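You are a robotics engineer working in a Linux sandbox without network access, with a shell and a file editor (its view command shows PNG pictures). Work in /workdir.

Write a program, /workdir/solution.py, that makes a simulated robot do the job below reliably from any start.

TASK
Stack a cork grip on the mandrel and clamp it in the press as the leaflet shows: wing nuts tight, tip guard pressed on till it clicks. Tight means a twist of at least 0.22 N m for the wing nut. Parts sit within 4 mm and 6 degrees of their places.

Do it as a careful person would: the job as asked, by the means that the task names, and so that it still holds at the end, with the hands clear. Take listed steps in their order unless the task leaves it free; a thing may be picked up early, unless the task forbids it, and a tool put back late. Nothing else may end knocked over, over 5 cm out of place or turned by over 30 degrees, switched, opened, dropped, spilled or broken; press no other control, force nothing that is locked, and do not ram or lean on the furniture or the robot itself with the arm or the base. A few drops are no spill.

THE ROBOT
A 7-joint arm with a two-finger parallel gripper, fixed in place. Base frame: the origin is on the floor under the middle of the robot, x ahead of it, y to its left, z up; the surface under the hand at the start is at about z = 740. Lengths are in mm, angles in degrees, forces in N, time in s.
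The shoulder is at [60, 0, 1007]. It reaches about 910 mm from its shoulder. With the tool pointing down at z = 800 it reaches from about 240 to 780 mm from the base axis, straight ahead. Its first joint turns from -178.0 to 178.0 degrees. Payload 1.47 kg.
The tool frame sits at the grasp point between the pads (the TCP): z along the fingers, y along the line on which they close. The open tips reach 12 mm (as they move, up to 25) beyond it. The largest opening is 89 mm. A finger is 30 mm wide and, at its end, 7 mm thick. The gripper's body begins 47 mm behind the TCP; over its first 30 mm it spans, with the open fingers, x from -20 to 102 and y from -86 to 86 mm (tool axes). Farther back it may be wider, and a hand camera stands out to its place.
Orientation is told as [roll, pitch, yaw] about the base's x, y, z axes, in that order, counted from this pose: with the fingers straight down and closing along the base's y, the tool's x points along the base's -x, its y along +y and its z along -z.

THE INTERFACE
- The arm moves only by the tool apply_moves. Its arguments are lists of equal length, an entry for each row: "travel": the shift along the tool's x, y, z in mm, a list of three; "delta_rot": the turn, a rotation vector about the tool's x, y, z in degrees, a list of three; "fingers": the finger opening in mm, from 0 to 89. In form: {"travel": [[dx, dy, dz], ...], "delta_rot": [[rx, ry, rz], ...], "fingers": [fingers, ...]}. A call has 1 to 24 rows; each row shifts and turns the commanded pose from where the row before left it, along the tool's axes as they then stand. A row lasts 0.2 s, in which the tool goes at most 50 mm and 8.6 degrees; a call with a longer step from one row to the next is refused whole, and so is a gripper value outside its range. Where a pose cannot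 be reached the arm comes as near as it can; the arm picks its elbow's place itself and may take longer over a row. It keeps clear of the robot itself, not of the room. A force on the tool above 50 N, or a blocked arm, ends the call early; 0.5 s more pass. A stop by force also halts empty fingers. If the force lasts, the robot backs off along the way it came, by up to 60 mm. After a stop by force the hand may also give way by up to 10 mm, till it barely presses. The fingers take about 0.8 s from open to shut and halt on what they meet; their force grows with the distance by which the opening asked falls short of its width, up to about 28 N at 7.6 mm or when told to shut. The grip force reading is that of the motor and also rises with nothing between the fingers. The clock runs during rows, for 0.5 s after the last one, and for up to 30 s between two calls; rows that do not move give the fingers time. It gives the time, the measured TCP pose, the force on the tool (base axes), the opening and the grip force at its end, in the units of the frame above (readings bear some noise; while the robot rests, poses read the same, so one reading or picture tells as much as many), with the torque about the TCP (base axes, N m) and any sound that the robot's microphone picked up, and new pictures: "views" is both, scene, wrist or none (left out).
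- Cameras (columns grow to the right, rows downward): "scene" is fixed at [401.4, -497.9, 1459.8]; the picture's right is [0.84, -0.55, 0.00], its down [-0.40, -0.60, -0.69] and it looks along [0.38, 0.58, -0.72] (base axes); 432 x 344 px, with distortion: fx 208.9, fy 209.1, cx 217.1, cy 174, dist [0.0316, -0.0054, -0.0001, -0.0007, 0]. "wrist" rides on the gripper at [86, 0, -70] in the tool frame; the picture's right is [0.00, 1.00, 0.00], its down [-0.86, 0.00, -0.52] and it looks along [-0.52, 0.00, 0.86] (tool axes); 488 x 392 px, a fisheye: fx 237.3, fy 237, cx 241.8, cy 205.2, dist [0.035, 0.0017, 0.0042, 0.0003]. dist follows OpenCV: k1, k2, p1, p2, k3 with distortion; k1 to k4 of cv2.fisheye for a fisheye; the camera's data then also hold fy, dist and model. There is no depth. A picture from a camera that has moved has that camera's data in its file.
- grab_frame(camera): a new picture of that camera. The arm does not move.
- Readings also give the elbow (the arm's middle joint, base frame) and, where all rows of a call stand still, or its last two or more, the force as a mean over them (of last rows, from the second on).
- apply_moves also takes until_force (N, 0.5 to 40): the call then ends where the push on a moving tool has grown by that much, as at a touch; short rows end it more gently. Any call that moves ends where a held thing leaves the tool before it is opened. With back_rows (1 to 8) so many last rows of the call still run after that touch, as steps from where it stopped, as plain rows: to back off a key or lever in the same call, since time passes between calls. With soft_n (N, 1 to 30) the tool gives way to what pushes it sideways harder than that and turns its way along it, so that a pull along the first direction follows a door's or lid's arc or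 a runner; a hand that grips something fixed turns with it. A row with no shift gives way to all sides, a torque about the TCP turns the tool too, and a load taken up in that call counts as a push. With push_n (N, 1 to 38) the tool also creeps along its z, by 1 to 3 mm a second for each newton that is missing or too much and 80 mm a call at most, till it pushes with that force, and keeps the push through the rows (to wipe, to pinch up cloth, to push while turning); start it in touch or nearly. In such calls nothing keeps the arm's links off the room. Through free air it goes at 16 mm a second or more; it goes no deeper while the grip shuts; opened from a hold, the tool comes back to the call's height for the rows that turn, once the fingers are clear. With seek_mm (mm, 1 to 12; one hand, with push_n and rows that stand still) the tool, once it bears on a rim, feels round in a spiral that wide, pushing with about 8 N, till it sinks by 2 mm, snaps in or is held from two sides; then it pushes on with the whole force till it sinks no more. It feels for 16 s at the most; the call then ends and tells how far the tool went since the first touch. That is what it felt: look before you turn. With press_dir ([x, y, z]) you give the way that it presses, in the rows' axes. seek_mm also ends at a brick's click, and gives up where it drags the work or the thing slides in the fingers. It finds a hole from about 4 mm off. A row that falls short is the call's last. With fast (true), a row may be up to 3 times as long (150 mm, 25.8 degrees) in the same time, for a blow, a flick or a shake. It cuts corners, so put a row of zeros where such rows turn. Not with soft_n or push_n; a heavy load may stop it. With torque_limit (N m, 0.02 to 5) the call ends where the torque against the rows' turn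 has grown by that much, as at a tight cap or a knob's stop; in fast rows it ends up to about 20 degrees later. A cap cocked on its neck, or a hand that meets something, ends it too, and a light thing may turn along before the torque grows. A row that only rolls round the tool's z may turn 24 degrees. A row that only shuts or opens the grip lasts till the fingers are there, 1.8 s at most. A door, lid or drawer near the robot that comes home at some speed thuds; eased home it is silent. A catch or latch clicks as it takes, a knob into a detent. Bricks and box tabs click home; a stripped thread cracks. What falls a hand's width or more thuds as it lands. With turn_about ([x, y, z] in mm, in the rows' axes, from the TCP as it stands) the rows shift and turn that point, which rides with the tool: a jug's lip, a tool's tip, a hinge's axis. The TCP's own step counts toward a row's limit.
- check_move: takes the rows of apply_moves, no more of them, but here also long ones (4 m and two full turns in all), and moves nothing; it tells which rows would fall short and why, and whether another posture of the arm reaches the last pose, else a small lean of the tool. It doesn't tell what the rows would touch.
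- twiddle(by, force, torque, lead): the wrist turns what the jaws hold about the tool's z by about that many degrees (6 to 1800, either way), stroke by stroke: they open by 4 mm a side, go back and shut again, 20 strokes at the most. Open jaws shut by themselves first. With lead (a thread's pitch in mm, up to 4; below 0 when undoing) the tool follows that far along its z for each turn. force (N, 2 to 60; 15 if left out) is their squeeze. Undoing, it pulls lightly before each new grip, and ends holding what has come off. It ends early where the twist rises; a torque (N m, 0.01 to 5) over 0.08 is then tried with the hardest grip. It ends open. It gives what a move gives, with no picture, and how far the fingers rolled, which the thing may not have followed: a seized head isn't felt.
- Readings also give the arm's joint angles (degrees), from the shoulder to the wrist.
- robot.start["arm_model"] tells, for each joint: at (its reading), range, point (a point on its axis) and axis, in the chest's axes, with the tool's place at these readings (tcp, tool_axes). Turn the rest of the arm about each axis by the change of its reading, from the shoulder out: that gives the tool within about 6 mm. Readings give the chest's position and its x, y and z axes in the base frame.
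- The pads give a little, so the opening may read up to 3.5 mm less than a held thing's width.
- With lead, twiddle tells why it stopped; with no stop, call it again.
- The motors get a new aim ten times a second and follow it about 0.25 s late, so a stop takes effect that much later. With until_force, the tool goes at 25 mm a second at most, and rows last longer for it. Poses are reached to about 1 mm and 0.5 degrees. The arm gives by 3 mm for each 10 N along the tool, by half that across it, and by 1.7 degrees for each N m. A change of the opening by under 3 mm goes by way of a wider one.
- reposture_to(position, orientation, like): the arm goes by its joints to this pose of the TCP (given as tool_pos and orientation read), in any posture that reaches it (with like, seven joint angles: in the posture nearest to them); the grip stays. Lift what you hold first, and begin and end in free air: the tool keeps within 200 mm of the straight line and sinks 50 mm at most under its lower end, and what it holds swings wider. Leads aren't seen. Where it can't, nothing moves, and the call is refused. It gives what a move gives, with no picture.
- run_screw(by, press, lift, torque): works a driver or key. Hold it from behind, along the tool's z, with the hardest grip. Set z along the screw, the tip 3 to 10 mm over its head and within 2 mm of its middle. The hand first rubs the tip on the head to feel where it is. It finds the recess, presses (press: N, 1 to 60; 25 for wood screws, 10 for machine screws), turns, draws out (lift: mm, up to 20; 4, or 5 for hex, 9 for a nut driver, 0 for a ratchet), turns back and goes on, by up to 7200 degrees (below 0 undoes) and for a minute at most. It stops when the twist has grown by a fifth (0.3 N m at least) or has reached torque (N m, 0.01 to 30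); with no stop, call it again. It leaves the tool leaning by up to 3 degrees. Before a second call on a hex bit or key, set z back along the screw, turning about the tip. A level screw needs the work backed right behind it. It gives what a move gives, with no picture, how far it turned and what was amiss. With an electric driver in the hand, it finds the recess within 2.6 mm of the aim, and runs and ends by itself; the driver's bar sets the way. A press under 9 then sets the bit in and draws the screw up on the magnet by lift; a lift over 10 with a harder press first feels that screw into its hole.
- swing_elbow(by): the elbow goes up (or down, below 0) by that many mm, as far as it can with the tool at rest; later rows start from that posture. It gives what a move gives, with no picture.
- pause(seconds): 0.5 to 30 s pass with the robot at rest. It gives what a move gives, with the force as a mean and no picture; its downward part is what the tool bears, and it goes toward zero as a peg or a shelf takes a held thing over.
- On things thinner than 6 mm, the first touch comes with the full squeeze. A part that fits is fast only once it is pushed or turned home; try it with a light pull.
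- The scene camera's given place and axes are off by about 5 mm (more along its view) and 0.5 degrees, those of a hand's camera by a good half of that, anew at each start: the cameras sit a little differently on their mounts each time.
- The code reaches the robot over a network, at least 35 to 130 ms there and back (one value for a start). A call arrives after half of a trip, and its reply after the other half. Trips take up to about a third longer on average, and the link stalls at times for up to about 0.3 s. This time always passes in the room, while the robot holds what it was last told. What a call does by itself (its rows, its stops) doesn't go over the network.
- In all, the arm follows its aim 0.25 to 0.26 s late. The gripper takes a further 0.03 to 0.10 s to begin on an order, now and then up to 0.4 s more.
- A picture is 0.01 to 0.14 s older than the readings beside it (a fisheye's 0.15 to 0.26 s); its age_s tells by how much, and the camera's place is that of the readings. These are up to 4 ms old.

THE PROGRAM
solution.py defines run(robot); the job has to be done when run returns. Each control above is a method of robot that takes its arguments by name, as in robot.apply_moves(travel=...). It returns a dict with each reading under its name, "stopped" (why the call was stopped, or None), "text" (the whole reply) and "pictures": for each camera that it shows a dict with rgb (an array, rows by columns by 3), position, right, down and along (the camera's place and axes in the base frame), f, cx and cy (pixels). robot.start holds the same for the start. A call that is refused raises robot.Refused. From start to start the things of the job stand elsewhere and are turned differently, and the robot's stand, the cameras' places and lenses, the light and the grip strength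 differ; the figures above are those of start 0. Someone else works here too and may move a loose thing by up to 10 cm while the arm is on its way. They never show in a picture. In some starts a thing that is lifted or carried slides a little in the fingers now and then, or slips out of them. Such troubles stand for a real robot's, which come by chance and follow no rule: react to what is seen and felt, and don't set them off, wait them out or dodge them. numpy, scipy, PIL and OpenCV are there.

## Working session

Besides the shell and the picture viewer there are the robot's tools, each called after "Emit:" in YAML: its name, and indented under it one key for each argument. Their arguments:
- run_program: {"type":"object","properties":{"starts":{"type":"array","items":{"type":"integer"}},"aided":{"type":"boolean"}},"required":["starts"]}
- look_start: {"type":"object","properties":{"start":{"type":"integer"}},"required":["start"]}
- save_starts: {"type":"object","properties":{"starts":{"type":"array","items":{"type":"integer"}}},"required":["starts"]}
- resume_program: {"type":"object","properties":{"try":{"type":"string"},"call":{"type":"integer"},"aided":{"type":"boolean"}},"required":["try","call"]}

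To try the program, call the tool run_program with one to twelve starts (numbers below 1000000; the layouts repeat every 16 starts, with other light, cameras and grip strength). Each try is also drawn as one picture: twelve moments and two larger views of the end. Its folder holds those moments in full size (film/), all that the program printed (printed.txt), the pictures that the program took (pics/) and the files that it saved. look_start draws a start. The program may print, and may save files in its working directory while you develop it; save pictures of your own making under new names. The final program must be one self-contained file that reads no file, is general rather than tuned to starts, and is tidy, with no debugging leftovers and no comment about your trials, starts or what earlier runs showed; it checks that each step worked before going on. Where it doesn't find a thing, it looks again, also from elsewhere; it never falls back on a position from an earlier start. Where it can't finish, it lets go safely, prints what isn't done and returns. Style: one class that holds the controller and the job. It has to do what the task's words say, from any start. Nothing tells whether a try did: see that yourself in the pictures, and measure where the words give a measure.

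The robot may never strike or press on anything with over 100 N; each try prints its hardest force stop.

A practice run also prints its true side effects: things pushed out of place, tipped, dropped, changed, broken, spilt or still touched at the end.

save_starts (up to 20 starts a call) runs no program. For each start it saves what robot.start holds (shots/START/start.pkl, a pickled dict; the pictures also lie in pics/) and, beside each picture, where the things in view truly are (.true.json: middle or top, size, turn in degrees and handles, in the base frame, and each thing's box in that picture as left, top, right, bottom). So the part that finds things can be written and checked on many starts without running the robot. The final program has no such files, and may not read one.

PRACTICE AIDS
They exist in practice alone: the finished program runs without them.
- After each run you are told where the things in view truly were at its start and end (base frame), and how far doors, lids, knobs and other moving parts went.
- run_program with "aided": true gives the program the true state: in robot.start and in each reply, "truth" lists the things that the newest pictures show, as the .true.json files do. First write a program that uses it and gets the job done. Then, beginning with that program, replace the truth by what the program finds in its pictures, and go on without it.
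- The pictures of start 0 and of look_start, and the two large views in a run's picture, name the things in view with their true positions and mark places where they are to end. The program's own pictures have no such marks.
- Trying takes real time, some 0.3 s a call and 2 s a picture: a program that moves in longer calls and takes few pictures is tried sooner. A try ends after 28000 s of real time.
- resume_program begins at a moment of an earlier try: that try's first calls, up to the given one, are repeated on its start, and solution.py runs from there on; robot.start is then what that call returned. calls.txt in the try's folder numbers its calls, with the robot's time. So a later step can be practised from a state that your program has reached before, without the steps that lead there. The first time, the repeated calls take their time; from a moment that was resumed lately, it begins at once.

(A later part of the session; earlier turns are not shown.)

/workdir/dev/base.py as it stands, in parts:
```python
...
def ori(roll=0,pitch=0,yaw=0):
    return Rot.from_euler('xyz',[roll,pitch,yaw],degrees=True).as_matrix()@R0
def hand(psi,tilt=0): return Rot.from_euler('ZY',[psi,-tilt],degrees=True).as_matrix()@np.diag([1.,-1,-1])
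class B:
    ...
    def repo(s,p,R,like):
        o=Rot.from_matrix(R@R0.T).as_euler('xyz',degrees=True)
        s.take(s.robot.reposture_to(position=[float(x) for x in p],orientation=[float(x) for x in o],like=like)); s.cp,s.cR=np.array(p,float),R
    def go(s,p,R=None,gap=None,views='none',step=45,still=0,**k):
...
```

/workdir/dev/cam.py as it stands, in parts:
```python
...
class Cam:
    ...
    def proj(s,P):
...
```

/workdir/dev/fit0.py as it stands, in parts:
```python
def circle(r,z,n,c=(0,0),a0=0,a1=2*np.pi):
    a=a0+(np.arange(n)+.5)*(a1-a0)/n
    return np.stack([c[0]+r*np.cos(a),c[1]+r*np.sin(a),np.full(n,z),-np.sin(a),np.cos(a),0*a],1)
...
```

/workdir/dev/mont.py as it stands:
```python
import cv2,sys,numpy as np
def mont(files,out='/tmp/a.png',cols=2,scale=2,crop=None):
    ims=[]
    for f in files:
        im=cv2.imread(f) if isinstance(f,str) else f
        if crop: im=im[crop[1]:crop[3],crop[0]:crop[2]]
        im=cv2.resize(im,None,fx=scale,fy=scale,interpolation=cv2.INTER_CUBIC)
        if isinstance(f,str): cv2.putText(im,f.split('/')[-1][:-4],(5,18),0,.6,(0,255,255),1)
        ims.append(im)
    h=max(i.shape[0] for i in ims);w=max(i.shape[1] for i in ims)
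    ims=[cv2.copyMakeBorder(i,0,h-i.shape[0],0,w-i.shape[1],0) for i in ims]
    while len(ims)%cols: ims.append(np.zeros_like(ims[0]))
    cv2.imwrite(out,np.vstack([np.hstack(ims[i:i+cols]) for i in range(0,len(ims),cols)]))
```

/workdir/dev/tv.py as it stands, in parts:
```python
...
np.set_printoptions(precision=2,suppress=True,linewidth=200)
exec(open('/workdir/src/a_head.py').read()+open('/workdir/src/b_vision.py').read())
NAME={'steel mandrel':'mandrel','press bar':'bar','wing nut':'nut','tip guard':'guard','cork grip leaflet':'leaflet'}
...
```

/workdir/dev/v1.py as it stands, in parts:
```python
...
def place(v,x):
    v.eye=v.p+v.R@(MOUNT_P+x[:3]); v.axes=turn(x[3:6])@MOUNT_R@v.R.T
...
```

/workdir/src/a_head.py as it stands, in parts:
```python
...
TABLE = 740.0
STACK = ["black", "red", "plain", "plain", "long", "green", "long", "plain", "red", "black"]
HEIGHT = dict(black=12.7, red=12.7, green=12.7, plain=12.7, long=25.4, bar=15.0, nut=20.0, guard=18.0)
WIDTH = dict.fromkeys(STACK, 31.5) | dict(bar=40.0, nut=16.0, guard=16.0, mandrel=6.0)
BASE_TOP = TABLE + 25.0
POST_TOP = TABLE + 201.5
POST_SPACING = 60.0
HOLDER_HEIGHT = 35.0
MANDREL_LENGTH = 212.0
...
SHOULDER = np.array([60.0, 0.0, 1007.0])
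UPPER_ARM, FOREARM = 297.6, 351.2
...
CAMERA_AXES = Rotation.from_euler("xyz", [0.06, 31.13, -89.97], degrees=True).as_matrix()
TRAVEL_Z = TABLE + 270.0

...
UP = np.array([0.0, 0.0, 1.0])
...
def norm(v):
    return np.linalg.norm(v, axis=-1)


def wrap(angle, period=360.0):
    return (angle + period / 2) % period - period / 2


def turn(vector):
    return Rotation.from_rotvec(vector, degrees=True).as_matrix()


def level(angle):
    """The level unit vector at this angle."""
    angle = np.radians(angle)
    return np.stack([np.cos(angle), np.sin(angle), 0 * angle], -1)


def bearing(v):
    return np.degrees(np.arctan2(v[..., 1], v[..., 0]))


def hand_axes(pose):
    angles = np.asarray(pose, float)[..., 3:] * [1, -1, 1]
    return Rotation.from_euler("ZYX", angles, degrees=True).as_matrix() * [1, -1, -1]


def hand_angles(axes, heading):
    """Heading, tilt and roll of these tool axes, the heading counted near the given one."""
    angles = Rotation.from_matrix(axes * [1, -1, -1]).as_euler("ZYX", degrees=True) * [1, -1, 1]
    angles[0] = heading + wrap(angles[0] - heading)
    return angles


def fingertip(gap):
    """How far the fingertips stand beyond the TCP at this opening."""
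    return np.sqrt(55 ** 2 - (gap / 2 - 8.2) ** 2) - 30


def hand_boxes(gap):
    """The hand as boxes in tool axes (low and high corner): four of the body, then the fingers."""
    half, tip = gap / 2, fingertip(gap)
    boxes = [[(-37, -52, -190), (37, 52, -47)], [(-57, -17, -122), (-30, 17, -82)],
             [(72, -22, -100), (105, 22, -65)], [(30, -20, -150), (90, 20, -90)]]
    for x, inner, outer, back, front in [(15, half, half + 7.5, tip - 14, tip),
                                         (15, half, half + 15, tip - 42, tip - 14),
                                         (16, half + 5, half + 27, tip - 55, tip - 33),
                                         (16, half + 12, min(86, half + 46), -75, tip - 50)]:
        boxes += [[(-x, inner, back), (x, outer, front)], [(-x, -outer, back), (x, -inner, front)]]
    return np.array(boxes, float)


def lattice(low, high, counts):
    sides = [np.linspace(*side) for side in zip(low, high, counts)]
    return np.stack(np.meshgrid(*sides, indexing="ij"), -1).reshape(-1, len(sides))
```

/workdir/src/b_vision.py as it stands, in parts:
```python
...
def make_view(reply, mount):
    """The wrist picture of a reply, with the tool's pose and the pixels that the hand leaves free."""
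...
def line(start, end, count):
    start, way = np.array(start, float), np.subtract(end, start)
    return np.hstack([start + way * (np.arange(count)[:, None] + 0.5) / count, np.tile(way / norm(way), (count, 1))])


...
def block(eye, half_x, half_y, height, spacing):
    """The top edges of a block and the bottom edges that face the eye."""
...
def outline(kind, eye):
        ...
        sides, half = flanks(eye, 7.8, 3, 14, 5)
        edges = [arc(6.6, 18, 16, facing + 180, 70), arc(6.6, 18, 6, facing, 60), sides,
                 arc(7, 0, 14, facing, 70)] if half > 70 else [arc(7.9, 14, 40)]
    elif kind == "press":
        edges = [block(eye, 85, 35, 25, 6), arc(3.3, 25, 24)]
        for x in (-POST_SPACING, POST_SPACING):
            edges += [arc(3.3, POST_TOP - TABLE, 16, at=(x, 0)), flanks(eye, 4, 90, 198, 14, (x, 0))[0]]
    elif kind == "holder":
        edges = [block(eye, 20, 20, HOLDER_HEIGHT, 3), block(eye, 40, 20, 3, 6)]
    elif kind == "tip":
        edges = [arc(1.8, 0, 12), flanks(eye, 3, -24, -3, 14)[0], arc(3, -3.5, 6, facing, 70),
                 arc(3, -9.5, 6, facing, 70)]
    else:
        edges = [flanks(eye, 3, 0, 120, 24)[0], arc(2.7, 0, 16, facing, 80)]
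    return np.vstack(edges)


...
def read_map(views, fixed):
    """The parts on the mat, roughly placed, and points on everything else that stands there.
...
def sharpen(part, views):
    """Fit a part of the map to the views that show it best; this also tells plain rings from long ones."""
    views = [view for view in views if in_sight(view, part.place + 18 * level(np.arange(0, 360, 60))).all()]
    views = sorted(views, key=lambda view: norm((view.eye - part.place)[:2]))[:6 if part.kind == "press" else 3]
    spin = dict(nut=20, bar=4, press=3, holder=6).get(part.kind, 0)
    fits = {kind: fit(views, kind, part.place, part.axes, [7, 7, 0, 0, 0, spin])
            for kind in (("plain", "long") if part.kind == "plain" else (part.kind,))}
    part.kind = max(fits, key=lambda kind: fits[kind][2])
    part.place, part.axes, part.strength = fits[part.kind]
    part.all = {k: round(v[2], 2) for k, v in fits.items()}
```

```bash
cd /workdir/src; sed -i 's/^HOLDER_HEIGHT = 35.0/HOLDER_HEIGHT = 30.0/' a_head.py; python3 - <<'E'
s=open('b_vision.py').read()
s=s.replace("edges = [block(eye, 20, 20, HOLDER_HEIGHT, 3), block(eye, 40, 20, 3, 6)]","edges = [block(eye, 20, 20, HOLDER_HEIGHT, 3)] + [line((x, -20, 4), (x, 20, 4), 5) for x in (-40, 40)]")
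s=s.replace("    part.all = {k: round(v[2], 2) for k, v in fits.items()}\n","")
s=s.replace("part.place, part.axes, part.strength = fits[part.kind]","part.place, part.axes, _ = fits[part.kind]")
open('b_vision.py','w').write(s)
E
cat > c_plan.py <<'E'

# ---------------------------------------------------------------- planning

def rod_points(radius, low, high, spacing=8.0):
    """Points on an upright cylinder."""
    around = radius * level(np.linspace(0, 360, int(4 + radius), endpoint=False))
    heights = np.linspace(high, low, 1 + int((high - low) / spacing))
    return (around + heights[:, None, None] * UP).reshape(-1, 3)


def surface(part):
    """Points on those faces of a part that the hand could run into."""
    if part.kind == "press":
        points = [lattice((-85, -35, 25), (85, 35, 25), (25, 8, 1)), lattice((-115, -35, 7), (115, 35, 7), (32, 8, 1))]
        points += [rod_points(4, 25, POST_TOP - TABLE, 14) + [x, 0, 0] for x in (-POST_SPACING, POST_SPACING)]
    elif part.kind == "holder":
        points = [lattice((-20, -20, 15), (20, 20, HOLDER_HEIGHT), (7, 7, 2)), lattice((-40, -20, 7), (40, 20, 7), (12, 6, 1))]
    elif part.kind == "bar":
        points = [lattice((-82, -20, 5), (82, 20, 15), (24, 3, 2))]
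    elif part.kind == "nut":
        points = [rod_points(8, 10, 10), lattice((-19.5, -1.7, 12), (19.5, 1.7, 19), (7, 2, 2))]
    elif part.kind == "mandrel":
        points = [rod_points(5, 20, MANDREL_LENGTH + 6, 16)]
    else:
        points = [rod_points(WIDTH[part.kind] / 2, 4, HEIGHT[part.kind])]
    return part.place + np.vstack(points) @ part.axes.T


def wrist_and_elbow(poses):
    """Where the arm's wrist and the back end of its forearm are for these hand poses, elbow up."""
    along = hand_axes(poses)[..., 2]
    forearm = (poses[:, :3] - SHOULDER) * [1, 1, 0]
    for _ in range(3):
        across = forearm - along * (forearm * along).sum(-1, keepdims=True)
        wrist = poses[:, :3] - 246.8 * along - 76 * across / norm(across)[:, None]
        distance = norm(wrist - SHOULDER)[:, None]
        out = (wrist - SHOULDER) / distance
        over = UP - out * out[:, 2:]
        inner = np.clip((FOREARM ** 2 + distance ** 2 - UPPER_ARM ** 2) / (2 * FOREARM * distance), -1, 1)
        slope = np.arccos(inner) + np.arcsin(77.5 / FOREARM)
        forearm = out * np.cos(slope) - over / norm(over)[:, None] * np.sin(slope)
    return wrist, wrist - FOREARM * forearm


def overreach(poses):
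    """By how much these poses are too far away for the arm."""
    return norm(wrist_and_elbow(poses)[0] - SHOULDER) - 638


def clearance(poses, gap, points, load=None):
    """The room left around the fingers, hand and arm at each pose; 1 is ample, 0 is touching."""
    axes, boxes = hand_axes(poses), hand_boxes(gap)
    ample = [14] * 4 + [5] * 4 + [8] * 4
    if load is not None:
        boxes, ample = np.vstack([boxes, [load]]), ample + [8]
    wrist, elbow = wrist_and_elbow(poses)
    local = ((points - poses[:, None, :3]) @ axes).astype(np.float32)
    room = [norm(np.maximum(np.maximum(low - local, local - high), 0)).min(1) / want
            for (low, high), want in zip(boxes.astype(np.float32), ample)]
    tall = points[points[:, 2] > TABLE + 60]
    flange = poses[:, :3] - 180 * axes[..., 2]
    for start, end, radius in ((flange, flange - 85 * axes[..., 2], 46), (flange - 67 * axes[..., 2], wrist, 54),
                               (wrist, elbow, 54)):
        way, offsets = (end - start)[:, None], tall - start[:, None]
        part = np.clip((offsets * way).sum(-1) / (way ** 2).sum(-1), 0, 1)
        room.append((norm(offsets - part[..., None] * way).min(1, initial=999) - radius) / 25)
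    return np.min(room, 0)


def grasp_pose(part, angles, width):
    """The pose with these angles in which the fingertips reach down both sides of the part."""
    axes, tip = hand_axes(np.r_[0, 0, 0, angles]), fingertip(width)
    corners = lattice((-15, -width / 2 - 7.5, tip), (15, width / 2 + 7.5, tip), (2, 2, 1)) @ axes.T
    lead = min(15, 2 / max(np.tan(np.radians(angles[1])), 1e-3))
    position = part.place - axes @ [lead - 15, 0, tip]
    position[2] = part.place[2] + dict(guard=4.0, long=5.0).get(part.kind, 1.6) - corners[:, 2].min()
    return np.r_[position, angles]


def lifted(pose, height):
    return pose + np.r_[0, 0, height, 0, 0, 0]


def aloft(pose):
    """The pose at travelling height over this one, drawn in if the arm cannot reach it."""
    pose = np.r_[pose[:2], max(TRAVEL_Z, pose[2]), pose[3:]]
    for _ in range(3):
        pose[:3] -= 1.1 * max(0, overreach(pose[None])[0]) * level(bearing(pose - np.r_[SHOULDER, 0, 0, 0]))
    return pose


def grasp_choices(part):
    """The ways to take a part: its cost, the hand's angles, the width gripped and the opening before."""
    outward, yaw = bearing(part.place), bearing(part.axes[:, 0])
    if part.kind == "bar":
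        ways = [(abs(roll) * 4, yaw + side, roll, 40) for side in (0, 180) for roll in (0, -5, 5, -10, 10, -14, 14)]
    elif part.kind == "nut":
        ways = [(abs(skew) * 0.6, yaw + side + skew, 0, 16) for side in (0, 180) for skew in range(-24, 25, 8)]
        ways += [(25 + abs(skew), yaw + side + skew, 0, 39) for side in (90, 270) for skew in range(-16, 17, 8)]
    else:
        ways = [(0, outward + swing, 0, WIDTH[part.kind]) for swing in range(-150, 151, 10)]
    for cost, heading, roll, width in ways:
        swing = wrap(heading - outward)
        if abs(swing) <= 155:
            for tilt in (0, 6, 12, 18, 24, 30, 35, 40, 45):
                for spare in (14, 8):
                    yield (cost + 0.04 * abs(swing) + 0.25 * tilt + 0.006 * tilt ** 2 + 14 - spare,
                           np.array([outward + swing, tilt, roll]), width, width + spare)


def plan_grasp(part, points):
    """The cheapest grasp of a part that the arm reaches and that keeps clear of the points, or None."""
    points = points[(norm((points - part.place)[:, :2]) < 170) | (points[:, 2] > TABLE + 40)]
    points = points[norm((points - part.place)[:, :2]) < 520]
    choices = sorted(grasp_choices(part), key=lambda choice: choice[0])
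    poses = np.array([grasp_pose(part, angles, width) for _, angles, width, _ in choices])
    reached = np.maximum(overreach(poses), overreach(lifted(poses, LOOK_HEIGHT))) <= 0
    best = None
    for (cost, _, width, opening), pose in zip(np.array(choices, object)[reached], poses[reached]):
        if best and cost >= best.cost:
            break
        room = clearance(pose[None], opening, points)[0]
        if room > 0.2 and (not best or cost + 100 * (1 - min(room, 1)) < best.cost):
            path = np.linspace(lifted(pose, LOOK_HEIGHT), aloft(pose), 6)
            load = [(-85, -20, 0), (85, 20, 30)] if part.kind == "bar" else None
            room = min(room, clearance(lifted(pose, 12)[None], opening, points)[0],
                       clearance(lifted(pose, 30)[None], opening, points)[0], clearance(path, opening, points, load).min())
            cost += 100 * (1 - min(room, 1))
            if room > 0.2 and (not best or cost < best.cost):
                best = Record(part=part, pose=pose, width=width, opening=opening, cost=cost, room=room)
    return best

E
sed -i 's/^TRAVEL_Z = TABLE + 270.0/TRAVEL_Z = TABLE + 270.0\nLOOK_HEIGHT = 70.0/' a_head.py
sed -i "s#open('/workdir/src/b_vision.py').read())#open('/workdir/src/b_vision.py').read()+open('/workdir/src/c_plan.py').read())#" ../dev/tv.py
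cat > /tmp/t.py <<'E'
exec(open('/workdir/dev/tv.py').read())
st=pickle.load(open('/workdir/shots/0/start.pkl','rb'))
M=pickle.load(open('/workdir/data/maps.pkl','rb'))
out={}
for s in range(16):
    L,T=load(s); V=[make_view(r,M[s][0]) for r in L]
    P,O=read_map(V,{})
    for p in P: sharpen(p,V)
    out[s]=(M[s][0],[vars(p).copy() for p in P],O)
    fixed={p.kind:p for p in P if p.kind in('press','holder')}
    loose=[p for p in P if p.kind not in fixed]
    extra=[surface(Record(kind='mandrel',place=fixed['press'].place,axes=np.eye(3)))]; z=BASE_TOP
    msg=[]; t=time.time()
    for kind in STACK+['bar','nut','nut','guard']:
        plans=[plan_grasp(p,np.vstack([surface(q) for q in loose+list(fixed.values()) if q is not p]+extra+[O])) for p in loose if p.kind==kind]
        g=min([g for g in plans if g],key=lambda g:g.cost,default=None)
        if g is None: msg.append(f'NONE {kind}'); continue
        loose=[p for p in loose if p is not g.part]
        if g.cost>9: msg.append(f'{kind}{g.part.place[:2].round()} sw{wrap(g.pose[3]-bearing(g.part.place)):.0f} t{g.pose[4]:.0f} r{g.pose[5]:.0f} w{g.width:.0f}+{g.opening-g.width:.0f} c{g.room:.1f}')
        if kind in STACK or kind=='bar': extra.append(surface(Record(kind=kind,place=np.r_[fixed['press'].place[:2],z],axes=fixed['press'].axes))); z+=HEIGHT[kind]
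    print(s,fixed['holder'].place[:2].round(1),round(time.time()-t,1),'; '.join(msg))
pickle.dump(out,open('/workdir/data/maps.pkl','wb'))
E
python3 /tmp/t.py
```

```text
0 [730.  200.4] 1.4 
1 [729.5 150.3] 1.9 green[819. -23.] sw-50 t24 r0 w32+14 c0.9; long[867. 154.] sw-10 t30 r0 w32+14 c1.3; black[672.  46.] sw140 t6 r0 w32+14 c0.9
2 [730.5 200.5] 2.4 nut[ 643. -109.] sw62 t35 r0 w16+14 c1.1
3 [779.8 150.3] 1.3 black[845. 255.] sw0 t30 r0 w32+14 c2.1; black[868. 144.] sw-20 t35 r0 w32+14 c1.1; nut[559. -13.] sw-21 t30 r0 w16+14 c1.1
4 [729.9 200.5] 1.1 long[830. 320.] sw0 t35 r0 w32+14 c3.0
5 [729.4 100.4] 2.1 NONE guard
6 [730.7 200.1] 2.8 nut[688.  -8.] sw20 t0 r0 w16+14 c0.4
7 [729.9 249.9] 2.0 nut[605. -70.] sw148 t18 r0 w16+14 c1.1
8 [730.5 199.9] 1.5 plain[528.  59.] sw20 t30 r0 w32+14 c1.3; NONE nut
9 [729.8 150.8] 1.0 black[806. -23.] sw-40 t12 r0 w32+14 c1.0
10 [729.9  49.8] 1.8 plain[804. 259.] sw0 t24 r0 w32+14 c7.7; NONE red
11 [729.6 100.3] 1.0 
12 [780.1 150.1] 1.1 long[874. 235.] sw0 t40 r0 w32+14 c2.0; bar[809. -86.] sw95 t24 r-14 w40+14 c1.1
13 [729.9  50.2] 1.5 nut[885.  66.] sw12 t35 r0 w39+14 c1.2
14 [729.6  -0.2] 2.6 long[ 529. -219.] sw10 t35 r0 w32+14 c1.6; plain[881. 169.] sw0 t35 r0 w32+14 c4.8; bar[ 818. -176.] sw14 t18 r-5 w40+14 c0.4; nut[ 650. -286.] sw113 t6 r0 w39+14 c0.2
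15 [780.5  99.6] 1.4 plain[807. 264.] sw0 t24 r0 w32+14 c5.5; NONE black; guard[ 774. -131.] sw70 t30 r0 w16+14 c1.0
```

```bash
cd /workdir; cat dev/side.py | head -30; cat > /tmp/t.py <<'E'
src=open('/workdir/dev/tv.py').read()
exec(src)
exec(open('/workdir/src/c_plan.py').read().replace("return np.min(room, 0)","global ROOM; ROOM=np.array(room)[:,0]; return np.min(room, 0)"))
M=pickle.load(open('/workdir/data/maps.pkl','rb'))
for s,kind,xy,top in [(5,'guard',(663,-113),1),(8,'nut',(861,36),1),(10,'red',(670,-155),0),(15,'black',(820,-80),0),(6,'nut',(688,-8),1),(14,'nut',(650,-286),1),(14,'bar',(818,-176),0)]:
    P=[Record(**d) for d in M[s][1]]; O=M[s][2]; pr=[p for p in P if p.kind=='press'][0]
    part=min([p for p in P if p.kind==kind],key=lambda p:norm(p.place[:2]-xy))
    pts=[surface(p) for p in P if p.kind in('press','holder')]+[O,surface(Record(kind='mandrel',place=pr.place,axes=np.eye(3))),pr.place+rod_points(16,25,177 if kind!='black' and kind!='red' else 160)]
    if top: pts.append(surface(Record(kind='bar',place=pr.place+177*UP,axes=pr.axes)))
    pts=np.vstack(pts); res=[]
    for c,a,w,o in grasp_choices(part):
        pose=grasp_pose(part,a,w)
        if max(overreach(pose[None]),overreach(lifted(pose,70)[None]))>0 or o-w<10: continue
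        r=clearance(pose[None],o,pts)[0]; res.append((r,a,ROOM.argmin(),ROOM.copy()))
    res.sort(key=lambda r:-r[0]); print(s,kind,part.place.round(),'press',pr.place.round(),len(res))
    for r in res[:3]: print('   ',r[1].round(),r[3][[0,1,2,3,12,13,14]].round(1),r[3][4:12].min().round(1))
E
python3 /tmp/t.py
```

```text
from cam import *; import copy
from scipy.spatial.transform import Rotation as Rot
x=np.load('/tmp/x0.npy')
def adj(c,x=x):
    c=copy.copy(c); c.p=c.p+x[:3]@c.R; c.R=Rot.from_rotvec(x[3:6],degrees=True).as_matrix()@c.R
    return c
def side(f,P,zs,w=15,res=.1,u=None,gain=1.5):
    c,im=load(f); c=adj(c); P=np.array(P,float)
    if u is None: d=P-c.p[:2]; d/=np.linalg.norm(d); u=np.array([d[1],-d[0]])
    a,z=np.meshgrid(np.arange(-w,w,res),np.arange(zs[1],zs[0],-res))
    Q=np.stack([P[0]+a*u[0],P[1]+a*u[1],z],-1)
    o=cv2.remap(cv2.convertScaleAbs(im,alpha=gain),c.proj(Q).astype(np.float32),None,cv2.INTER_CUBIC)
    n=int(round(5/res)); o[::n,::5]=(0,255,0); o[::5,::n]=(0,255,0); return o
if __name__=='__main__':
    A=[side('../runs/007_start0/pics/%03d_wrist'%i,(600.4,29.4),(925,965)) for i in (100,101,112)]+[side('../runs/004_start0/pics/%03d_wrist'%i,(600,89.3),(910,950)) for i in (9,11)]+[side('../runs/004_start0/pics/036_wrist',(306.3,-232.3),(730,770))]
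    u=np.array([np.cos(np.radians(52)),np.sin(np.radians(52))])
    B=[side('../runs/004_start0/pics/%03d_wrist'%i,(508,159.2),(730,770),w=30,u=u,gain=2.5) for i in (24,)]
    c,im=load('../runs/004_start0/pics/020_wrist'); B.append(cv2.resize(cv2.convertScaleAbs(im[195:265,195:300],alpha=2.5),(600,400),interpolation=cv2.INTER_CUBIC))
    c,im=load('../runs/003_start0/pics/009_wrist'); B.append(cv2.resize(cv2.convertScaleAbs(im[0:70,140:245],alpha=1.5),(600,400),interpolation=cv2.INTER_CUBIC))
    cv2.imwrite('/tmp/a.png',np.vstack([np.hstack(A),np.hstack(B)]))
5 guard [ 662. -114.  740.] press [599. -70. 740.] 252
    [-140.   24.    0.] [0.5 5.9 0.1 0.4 2.1 1.5 1.4] 0.1
    [-140.   30.    0.] [0.7 6.4 0.2 1.2 2.7 2.2 1.7] 0.1
    [110.  35.   0.] [0.8 5.6 0.9 1.6 2.2 2.2 2.2] 0.0
8 nut [861.  36. 740.] press [600.  30. 740.] 30
    [38. 30.  0.] [0.  3.2 4.1 3.3 2.8 1.1 0.3] 0.0
    [46. 35.  0.] [0.  2.6 3.9 3.1 2.6 1.  0.1] 0.0
    [38. 35.  0.] [ 0.   3.3  3.8  3.3  3.   0.5 -0.1] 0.0
10 red [ 663. -153.  740.] press [ 600. -120.  740.] 247
    [7. 0. 0.] [0.4 0.4 8.3 5.4 0.8 0.1 0.1] 1.6
    [-3.  0.  0.] [0.9 0.  7.4 5.7 0.8 0.1 0.1] 1.9
    [-163.    0.    0.] [0.  5.1 0.  0.  0.8 0.1 0.1] 0.6
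15 black [821. -82. 740.] press [650. -70. 740.] 69
    [-66.  45.   0.] [4.4 3.9 8.8 7.9 3.1 0.3 0.1] 7.3
    [-46.  18.   0.] [4.4 6.3 7.3 9.  3.2 0.2 0.1] 9.4
    [-56.  24.   0.] [4.5 6.7 8.1 8.7 3.  0.1 0. ] 8.6
6 nut [688.  -8. 740.] press [600.  30. 740.] 158
    [118.  30.   0.] [2.5 6.3 1.9 3.  2.8 2.2 2.1] 2.0
    [118.  24.   0.] [2.4 6.8 1.6 2.4 2.3 1.8 1.8] 1.8
    [-136.   24.    0.] [1.9 7.6 1.6 2.2 3.  2.2 1.6] 3.2
14 nut [ 650. -286.  740.] press [ 600. -170.  740.] 142
    [16. 35.  0.] [0.4 4.3 2.7 1.5 1.  1.7 1.7] 0.4
    [16. 40.  0.] [0.9 3.9 2.3 1.5 1.5 2.  2. ] 0.2
    [90.  6.  0.] [1.1 6.3 1.4 0.7 0.8 1.3 1.3] 0.2
14 bar [ 818. -176.  740.] press [ 600. -170.  740.] 39
    [  2.  18. -10.] [6.5 7.9 8.6 9.3 4.2 1.  0.5] 8.7
    [  2.  18. -14.] [6.2 8.  9.  9.9 4.2 0.9 0.5] 9.4
    [ 2. 18. -5.] [6.2 7.9 8.  8.6 4.  0.9 0.4] 8.0
```

```bash
cd /workdir; cat src/a_head.py src/b_vision.py src/c_plan.py dev/cam.py dev/base.py > solution.py; cat >> solution.py <<'E'
class C(B):
    def take(s,r):
        s.r=r; s.p=np.array(r['tool_pos'],float); s.R=ori(*r['orientation']); s.cp,s.cR=s.p.copy(),s.R.copy(); return r
def run(robot):
    b=C(robot,46.); L=[]
    b.repo([450,0,1100],hand(0),[0,-10,0,100,0,90,0])
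    for q in ([600,-200,1000,-20,0,0],[600,-260,1000,70,0,0],[640,-330,1000,-27,30,0],[500,-400,1020,50,35,0],[780,100,1080,10,40,0],[700,50,1050,50,30,0],[680,0,1030,90,10,-10],[420,-330,900,-40,10,0]):
        q=np.array(q,float); b.go(q[:3],hand_axes(q),views='both',still=2); L.append({k:v for k,v in b.r.items() if k!='text'})
    pickle.dump((L,robot.start['arm_model']),open('views.pkl','wb'))
E
```

```text
(no output)
```

Emit:
run_program:
  starts: [12]
  aided: true

```text
start 12: the program ran to its end; ended at 28 s after 9 calls; force stops 0; side effects: none; picture: runs/025_start12/film.png
truly, at the start (base frame, mm): steel mandrel middle [781.0, 148.0, 851.0], turned 90.0 degrees; black cork ring middle [724.0, 269.0, 746.0], turned -137.0 degrees; red cork ring middle [782.0, -250.0, 746.0], turned -70.0 degrees; plain cork ring middle [547.0, -10.0, 746.0], turned -167.0 degrees; plain cork ring middle [731.0, -165.0, 746.0], turned -46.0 degrees; long cork ring middle [873.0, 235.0, 753.0], turned -176.0 degrees; green cork ring middle [610.0, -220.0, 746.0], turned -85.0 degrees; long cork ring middle [653.0, 185.0, 753.0], turned -129.0 degrees; plain cork ring middle [452.0, 20.0, 746.0], turned 45.0 degrees; red cork ring middle [703.0, -306.0, 746.0], turned 113.0 degrees; black cork ring middle [673.0, 370.0, 746.0], turned -107.0 degrees; press bar middle [809.0, -86.0, 747.0], turned -91.0 degrees; wing nut middle [741.0, 78.0, 750.0], turned -151.0 degrees; wing nut middle [544.0, -279.0, 750.0], turned -157.0 degrees; tip guard middle [643.0, -365.0, 749.0], turned -135.0 degrees
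truly, at the end (base frame, mm): steel mandrel middle [781.0, 148.0, 851.0], turned 90.0 degrees; black cork ring middle [724.0, 269.0, 746.0], turned -137.0 degrees; red cork ring middle [782.0, -250.0, 746.0], turned -70.0 degrees; plain cork ring middle [547.0, -10.0, 746.0], turned -167.0 degrees; plain cork ring middle [731.0, -165.0, 746.0], turned -46.0 degrees; long cork ring middle [873.0, 235.0, 753.0], turned -176.0 degrees; green cork ring middle [610.0, -220.0, 746.0], turned -85.0 degrees; long cork ring middle [653.0, 185.0, 753.0], turned -129.0 degrees; plain cork ring middle [452.0, 20.0, 746.0], turned 45.0 degrees; red cork ring middle [703.0, -306.0, 746.0], turned 113.0 degrees; black cork ring middle [673.0, 370.0, 746.0], turned -107.0 degrees; press bar middle [809.0, -86.0, 747.0], turned -91.0 degrees; wing nut middle [741.0, 78.0, 750.0], turned -151.0 degrees; wing nut middle [544.0, -279.0, 750.0], turned -157.0 degrees; tip guard middle [643.0, -365.0, 749.0], turned -135.0 degrees
```

```bash
cd /workdir; cat > /tmp/t.py <<'E'
exec(open('/workdir/dev/tv.py').read())
from cam import Cam
L,am=pickle.load(open('/workdir/runs/025_start12/views.pkl','rb'))
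def fk(j):
    P=np.array(am['point']+[am['tcp']],float); A=np.array(am['axis'],float)
    for i in range(7):
        R=turn(A[i]*(j[i]-am['at'][i])); P[i+1:]=(P[i+1:]-P[i])@R.T+P[i]; A[i+1:]=A[i+1:]@R.T
    return P+[0,0,1007],A
ims=[]
for r in L:
    R=Rotation.from_euler('xyz',r['orientation'],degrees=True).as_matrix()@np.diag([-1.,1,-1]); q=np.r_[r['tool_pos'],hand_angles(R,0)]
    W,E=wrist_and_elbow(q[None]); W,E=W[0],E[0]; P,A=fk(r['joint angles'])
    print(q.round(),'W',W.round(),(P[4]-W).round(),'fore',((W-E)/norm(W-E)).round(2),A[4].round(2),np.round(r['joint angles']),overreach(q[None]).round(),[k for k in r if 'reach' in k])
    d=r['pictures']['scene']; c=Cam(d); k=4; im=cv2.resize(d['rgb'][...,::-1].copy(),None,fx=k,fy=k,interpolation=cv2.INTER_CUBIC)
    z=R[:,2]; fl=q[:3]-180*z
    def pt(p): return tuple(((c.proj(p)+.5)*k).astype(int).tolist())
    m=np.zeros(im.shape[:2],np.uint8)
    for a,b,rad in ((fl,fl-85*z,46),(fl-67*z,W,54),(W,E,54)):
        for t in np.linspace(0,1,20):
            p=a+t*(b-a); rr=norm(c.proj(p+rad*np.cross(c.R[1],(p-c.p)/norm(p-c.p)))-c.proj(p))*k; cv2.circle(m,pt(p),int(rr),1,-1)
    cv2.drawContours(im,cv2.findContours(m,cv2.RETR_EXTERNAL,cv2.CHAIN_APPROX_NONE)[0],-1,(0,255,0),1)
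    for lo,hi in hand_boxes(46)[:4]:
        cv2.polylines(im,[cv2.convexHull(np.array([pt(q[:3]+R@p) for p in lattice(lo,hi,(2,2,2))]))],True,(0,255,255),1)
    cv2.circle(im,pt(W),3,(0,0,255),-1)
    x,y=pt(q[:3]-150*z); x=int(np.clip(x-40,240,im.shape[1]-240)); y=int(np.clip(y,270,im.shape[0]-270)); ims.append(im[y-270:y+270,x-240:x+240])
mont(ims,cols=4,scale=1)
E
python3 /tmp/t.py
```

```text
[ 600. -199. 1000.  -20.   -0.   -0.] W [ 529. -173. 1247.] [1. 3. 0.] fore [ 0.9  -0.33 -0.27] [ 0.89 -0.37 -0.27] [-11.  20. -11.  86.   4.  75.  -3.] [-83.] []
[ 599. -262.  999.   70.    0.    0.] W [ 531. -229. 1246.] [ 0.  1. -1.] fore [ 0.87 -0.43 -0.23] [ 0.87 -0.43 -0.23] [-25.  25.  -1.  78.   0.  77. -96.] [-62.] []
[ 641. -331. 1001.  -27.   30.   -0.] W [ 475. -239. 1176.] [4. 6. 0.] fore [ 0.76 -0.44 -0.47] [ 0.74 -0.48 -0.47] [-17.  19. -15. 100.  11.  32. -10.] [-130.] []
[ 500. -399. 1020.   50.   35.   -0.] W [ 367. -444. 1236.] [1. 1. 1.] fore [ 0.55 -0.8  -0.22] [ 0.55 -0.81 -0.22] [ -54.   29.   -2.   73.   35.   88. -110.] [-51.] []
[ 779.  102. 1083.   10.   40.    0.] W [ 564.   69. 1223.] [ 1. -3. -0.] fore [ 0.94  0.13 -0.32] [ 0.94  0.15 -0.32] [ 3. 22.  6. 86. -1. 31. -2.] [-86.] []
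[ 700.   49. 1049.   50.   30.   -0.] W [ 549.  -25. 1246.] [-1. -4. -3.] fore [ 0.96 -0.05 -0.29] [ 0.96  0.03 -0.29] [-19.  19.  20.  89.  21.  55. -61.] [-93.] []
[ 680.   -1. 1032.   90.   10.   -9.] W [ 565.  -33. 1260.] [-0. -6. -1.] fore [ 0.97 -0.06 -0.22] [ 0.98  0.02 -0.22] [-19.  22.  20.  82.   3.  68. -91.] [-72.] []
[ 419. -329.  899.  -40.   10.    0.] W [ 332. -251. 1129.] [ 0.  1. -0.] fore [ 0.55 -0.51 -0.66] [ 0.55 -0.51 -0.66] [-39.   2.  -4. 130.   1.  38.  -3.] [-249.] []
```

View /tmp/a.png

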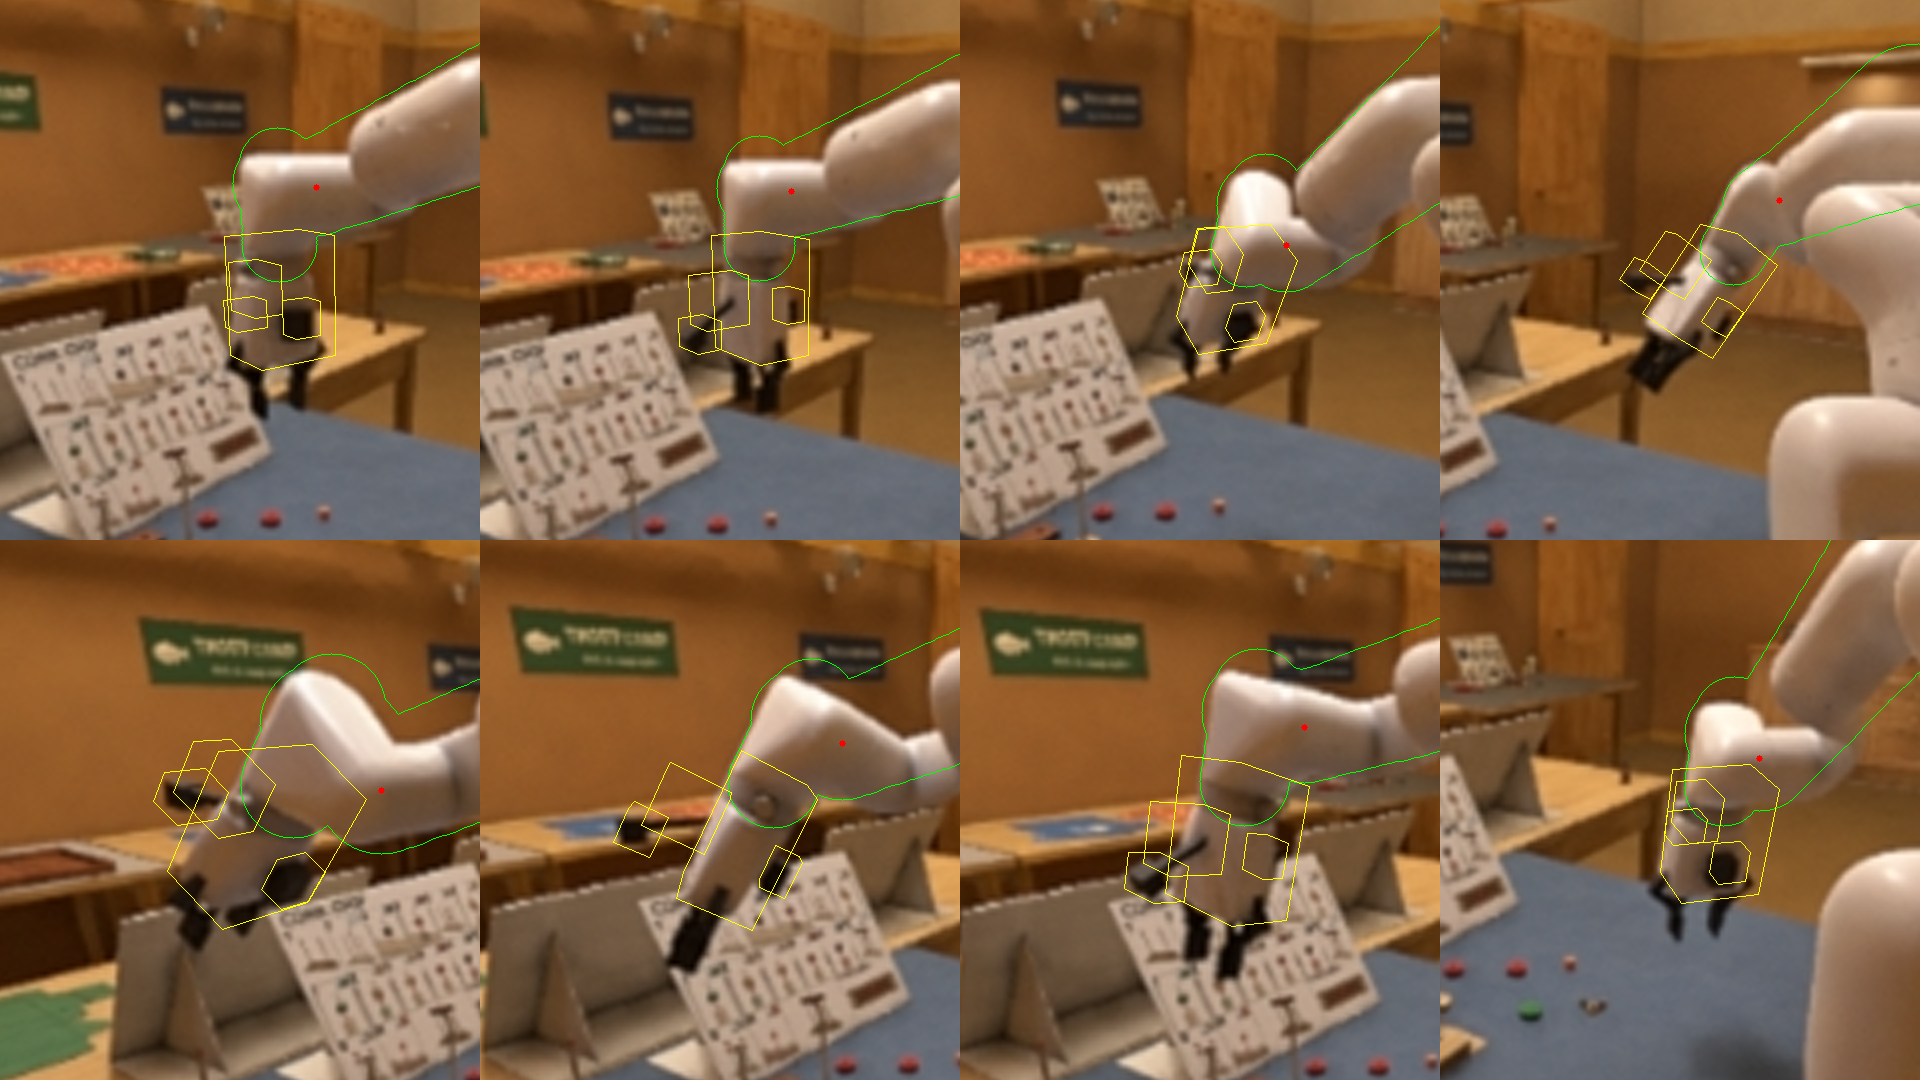

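```bash
cd /workdir/src; python3 - <<'E'
s=open('a_head.py').read()
s=s.replace("""    boxes = [[(-37, -52, -190), (37, 52, -47)], [(-57, -17, -122), (-30, 17, -82)],
             [(72, -22, -100), (105, 22, -65)], [(30, -20, -150), (90, 20, -90)]]""","""    boxes = [[(-31, -51, -160), (31, 51, -47)], [(-55, -17, -122), (-30, 17, -82)],
             [(72, -22, -100), (105, 22, -65)], [(30, -16, -150), (90, 16, -90)]]""")
s=s.replace('STACK = ["black", "red", "plain", "plain", "long", "green", "long", "plain", "red", "black"]','STACK = ["black", "red", "plain", "plain", "long", "green", "long", "plain", "red", "black"]\nORDER = ["mandrel", *STACK, "bar", "nut", "nut", "guard"]')
open('a_head.py','w').write(s)
s=open('c_plan.py').read()
s=s.replace("((flange, flange - 85 * axes[..., 2], 46), (flange - 67 * axes[..., 2], wrist, 54),\n                               (wrist, elbow, 54))","((flange, flange - 85 * axes[..., 2], 42), (flange - 67 * axes[..., 2], wrist, 50),\n                               (wrist, elbow, 51))")
s=s.replace("- radius) / 25)","- radius) / 22)")
s=s.replace("""    lead = min(15, 2 / max(np.tan(np.radians(angles[1])), 1e-3))
    position = part.place - axes @ [lead - 15, 0, tip]""","""    corner = np.sign(angles[1]) * max(0, 15 - 2 / max(np.tan(np.radians(abs(angles[1]))), 1e-3))
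    position = part.place - axes @ [-corner, 0, tip]""")
s=s.replace("for tilt in (0, 6, 12, 18, 24, 30, 35, 40, 45):","for tilt in (-14, -7, 0, 6, 12, 17, 21, 25, 29, 33, 37, 41, 45):")
s=s.replace("0.25 * tilt + 0.006","0.25 * abs(tilt) + 0.006")
s=s.replace('''def wrist_and_elbow''','''def assembly(press, count):
    """Points on the press with the first `count` parts of the job in place."""
    points, height = [surface(press)], BASE_TOP
    for kind in ORDER[:count]:
        part = Record(kind=kind, place=np.r_[press.place[:2], TABLE if kind == "mandrel" else height], axes=press.axes)
        if kind == "nut":
            points += [part.place + press.axes[:, 0] * x + rod_points(19.5, 12, 22) for x in (-POST_SPACING, POST_SPACING)]
        else:
            points.append(surface(part))
            height += HEIGHT.get(kind, 0)
    return np.vstack(points)


def wrist_and_elbow''')
s=s.replace("rod_points(5, 20, MANDREL_LENGTH + 6, 16)","rod_points(4, 20, MANDREL_LENGTH + 4, 16)")
open('c_plan.py','w').write(s)
E
cat > /tmp/t.py <<'E'
exec(open('/workdir/dev/tv.py').read())
M=pickle.load(open('/workdir/data/maps.pkl','rb'))
def d(g): return 'NONE' if g is None else f'sw{wrap(g.pose[3]-bearing(g.part.place)):.0f} t{g.pose[4]:.0f} r{g.pose[5]:.0f} w{g.width:.0f}+{g.opening-g.width:.0f} c{g.room:.1f} ${g.cost:.0f}'
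for s in range(16):
    P=[Record(**x) for x in M[s][1]]; O=M[s][2]
    fixed={p.kind:p for p in P if p.kind in('press','holder')}; loose=[p for p in P if p.kind not in fixed]; msg=[]; t=time.time()
    for p in loose:
        n=max(i for i,k in enumerate(ORDER) if k==p.kind)
        base=[surface(fixed['holder']),O]
        g=plan_grasp(p,np.vstack(base+[assembly(fixed['press'],n)]))
        if g is None or g.cost>25:
            h=plan_grasp(p,np.vstack(base+[surface(q) for q in loose if q is not p]+[assembly(fixed['press'],0),surface(Record(kind='mandrel',place=fixed['holder'].place,axes=np.eye(3)))]))
            msg.append(f'{p.kind}{p.place[:2].round()} {d(g)} | early {d(h)}')
    print(s,round(time.time()-t,1),'\n     '.join(msg))
O=M[8][2]; print(O[norm(O[:,:2]-[861,36])<70])
E
python3 /tmp/t.py
```

```text
0 0.9 
1 0.9 
2 1.7 nut[ 643. -109.] sw38 t33 r0 w16+8 c1.0 $27 | early sw38 t0 r0 w16+8 c1.0 $12
3 0.8 
4 0.8 
5 2.1 guard[ 662. -114.] sw10 t-14 r0 w16+14 c0.6 $45 | early sw0 t-7 r0 w16+14 c1.1 $2
6 0.9 
7 0.9 
8 1.2 nut[861.  36.] NONE | early sw-4 t29 r0 w16+8 c0.9 $42
9 0.8 
10 0.9 
11 0.8 
12 1.6 bar[809. -86.] sw95 t21 r-14 w40+14 c1.2 $68 | early sw-85 t12 r10 w40+14 c1.1 $47
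     nut[741.  78.] sw23 t0 r0 w16+14 c0.4 $57 | early sw23 t0 r0 w16+14 c1.1 $1
13 0.9 nut[885.  66.] sw20 t37 r0 w39+14 c1.0 $43 | early sw36 t45 r0 w39+14 c0.6 $110
14 1.5 bar[ 818. -176.] sw14 t17 r-5 w40+14 c0.8 $46 | early sw14 t17 r-5 w40+14 c1.0 $28
     nut[ 650. -286.] sw7 t-7 r0 w16+14 c0.4 $77 | early sw7 t0 r0 w16+14 c1.1 $15
15 1.4 black[821. -82.] sw-60 t45 r0 w32+14 c0.3 $100 | early sw0 t17 r0 w32+14 c1.0 $8
[[838.  -28.  762.8]
 [846.  -28.  778. ]
 [846.  -20.  743.8]
 [854.  -28.  793.2]
 [854.  -20.  759. ]
 [862.  -28.  808.4]
 [862.  -20.  774.2]
 [870.  -28.  823.6]
 [878.  -28.  838.8]
 [886.  -28.  854. ]]
```

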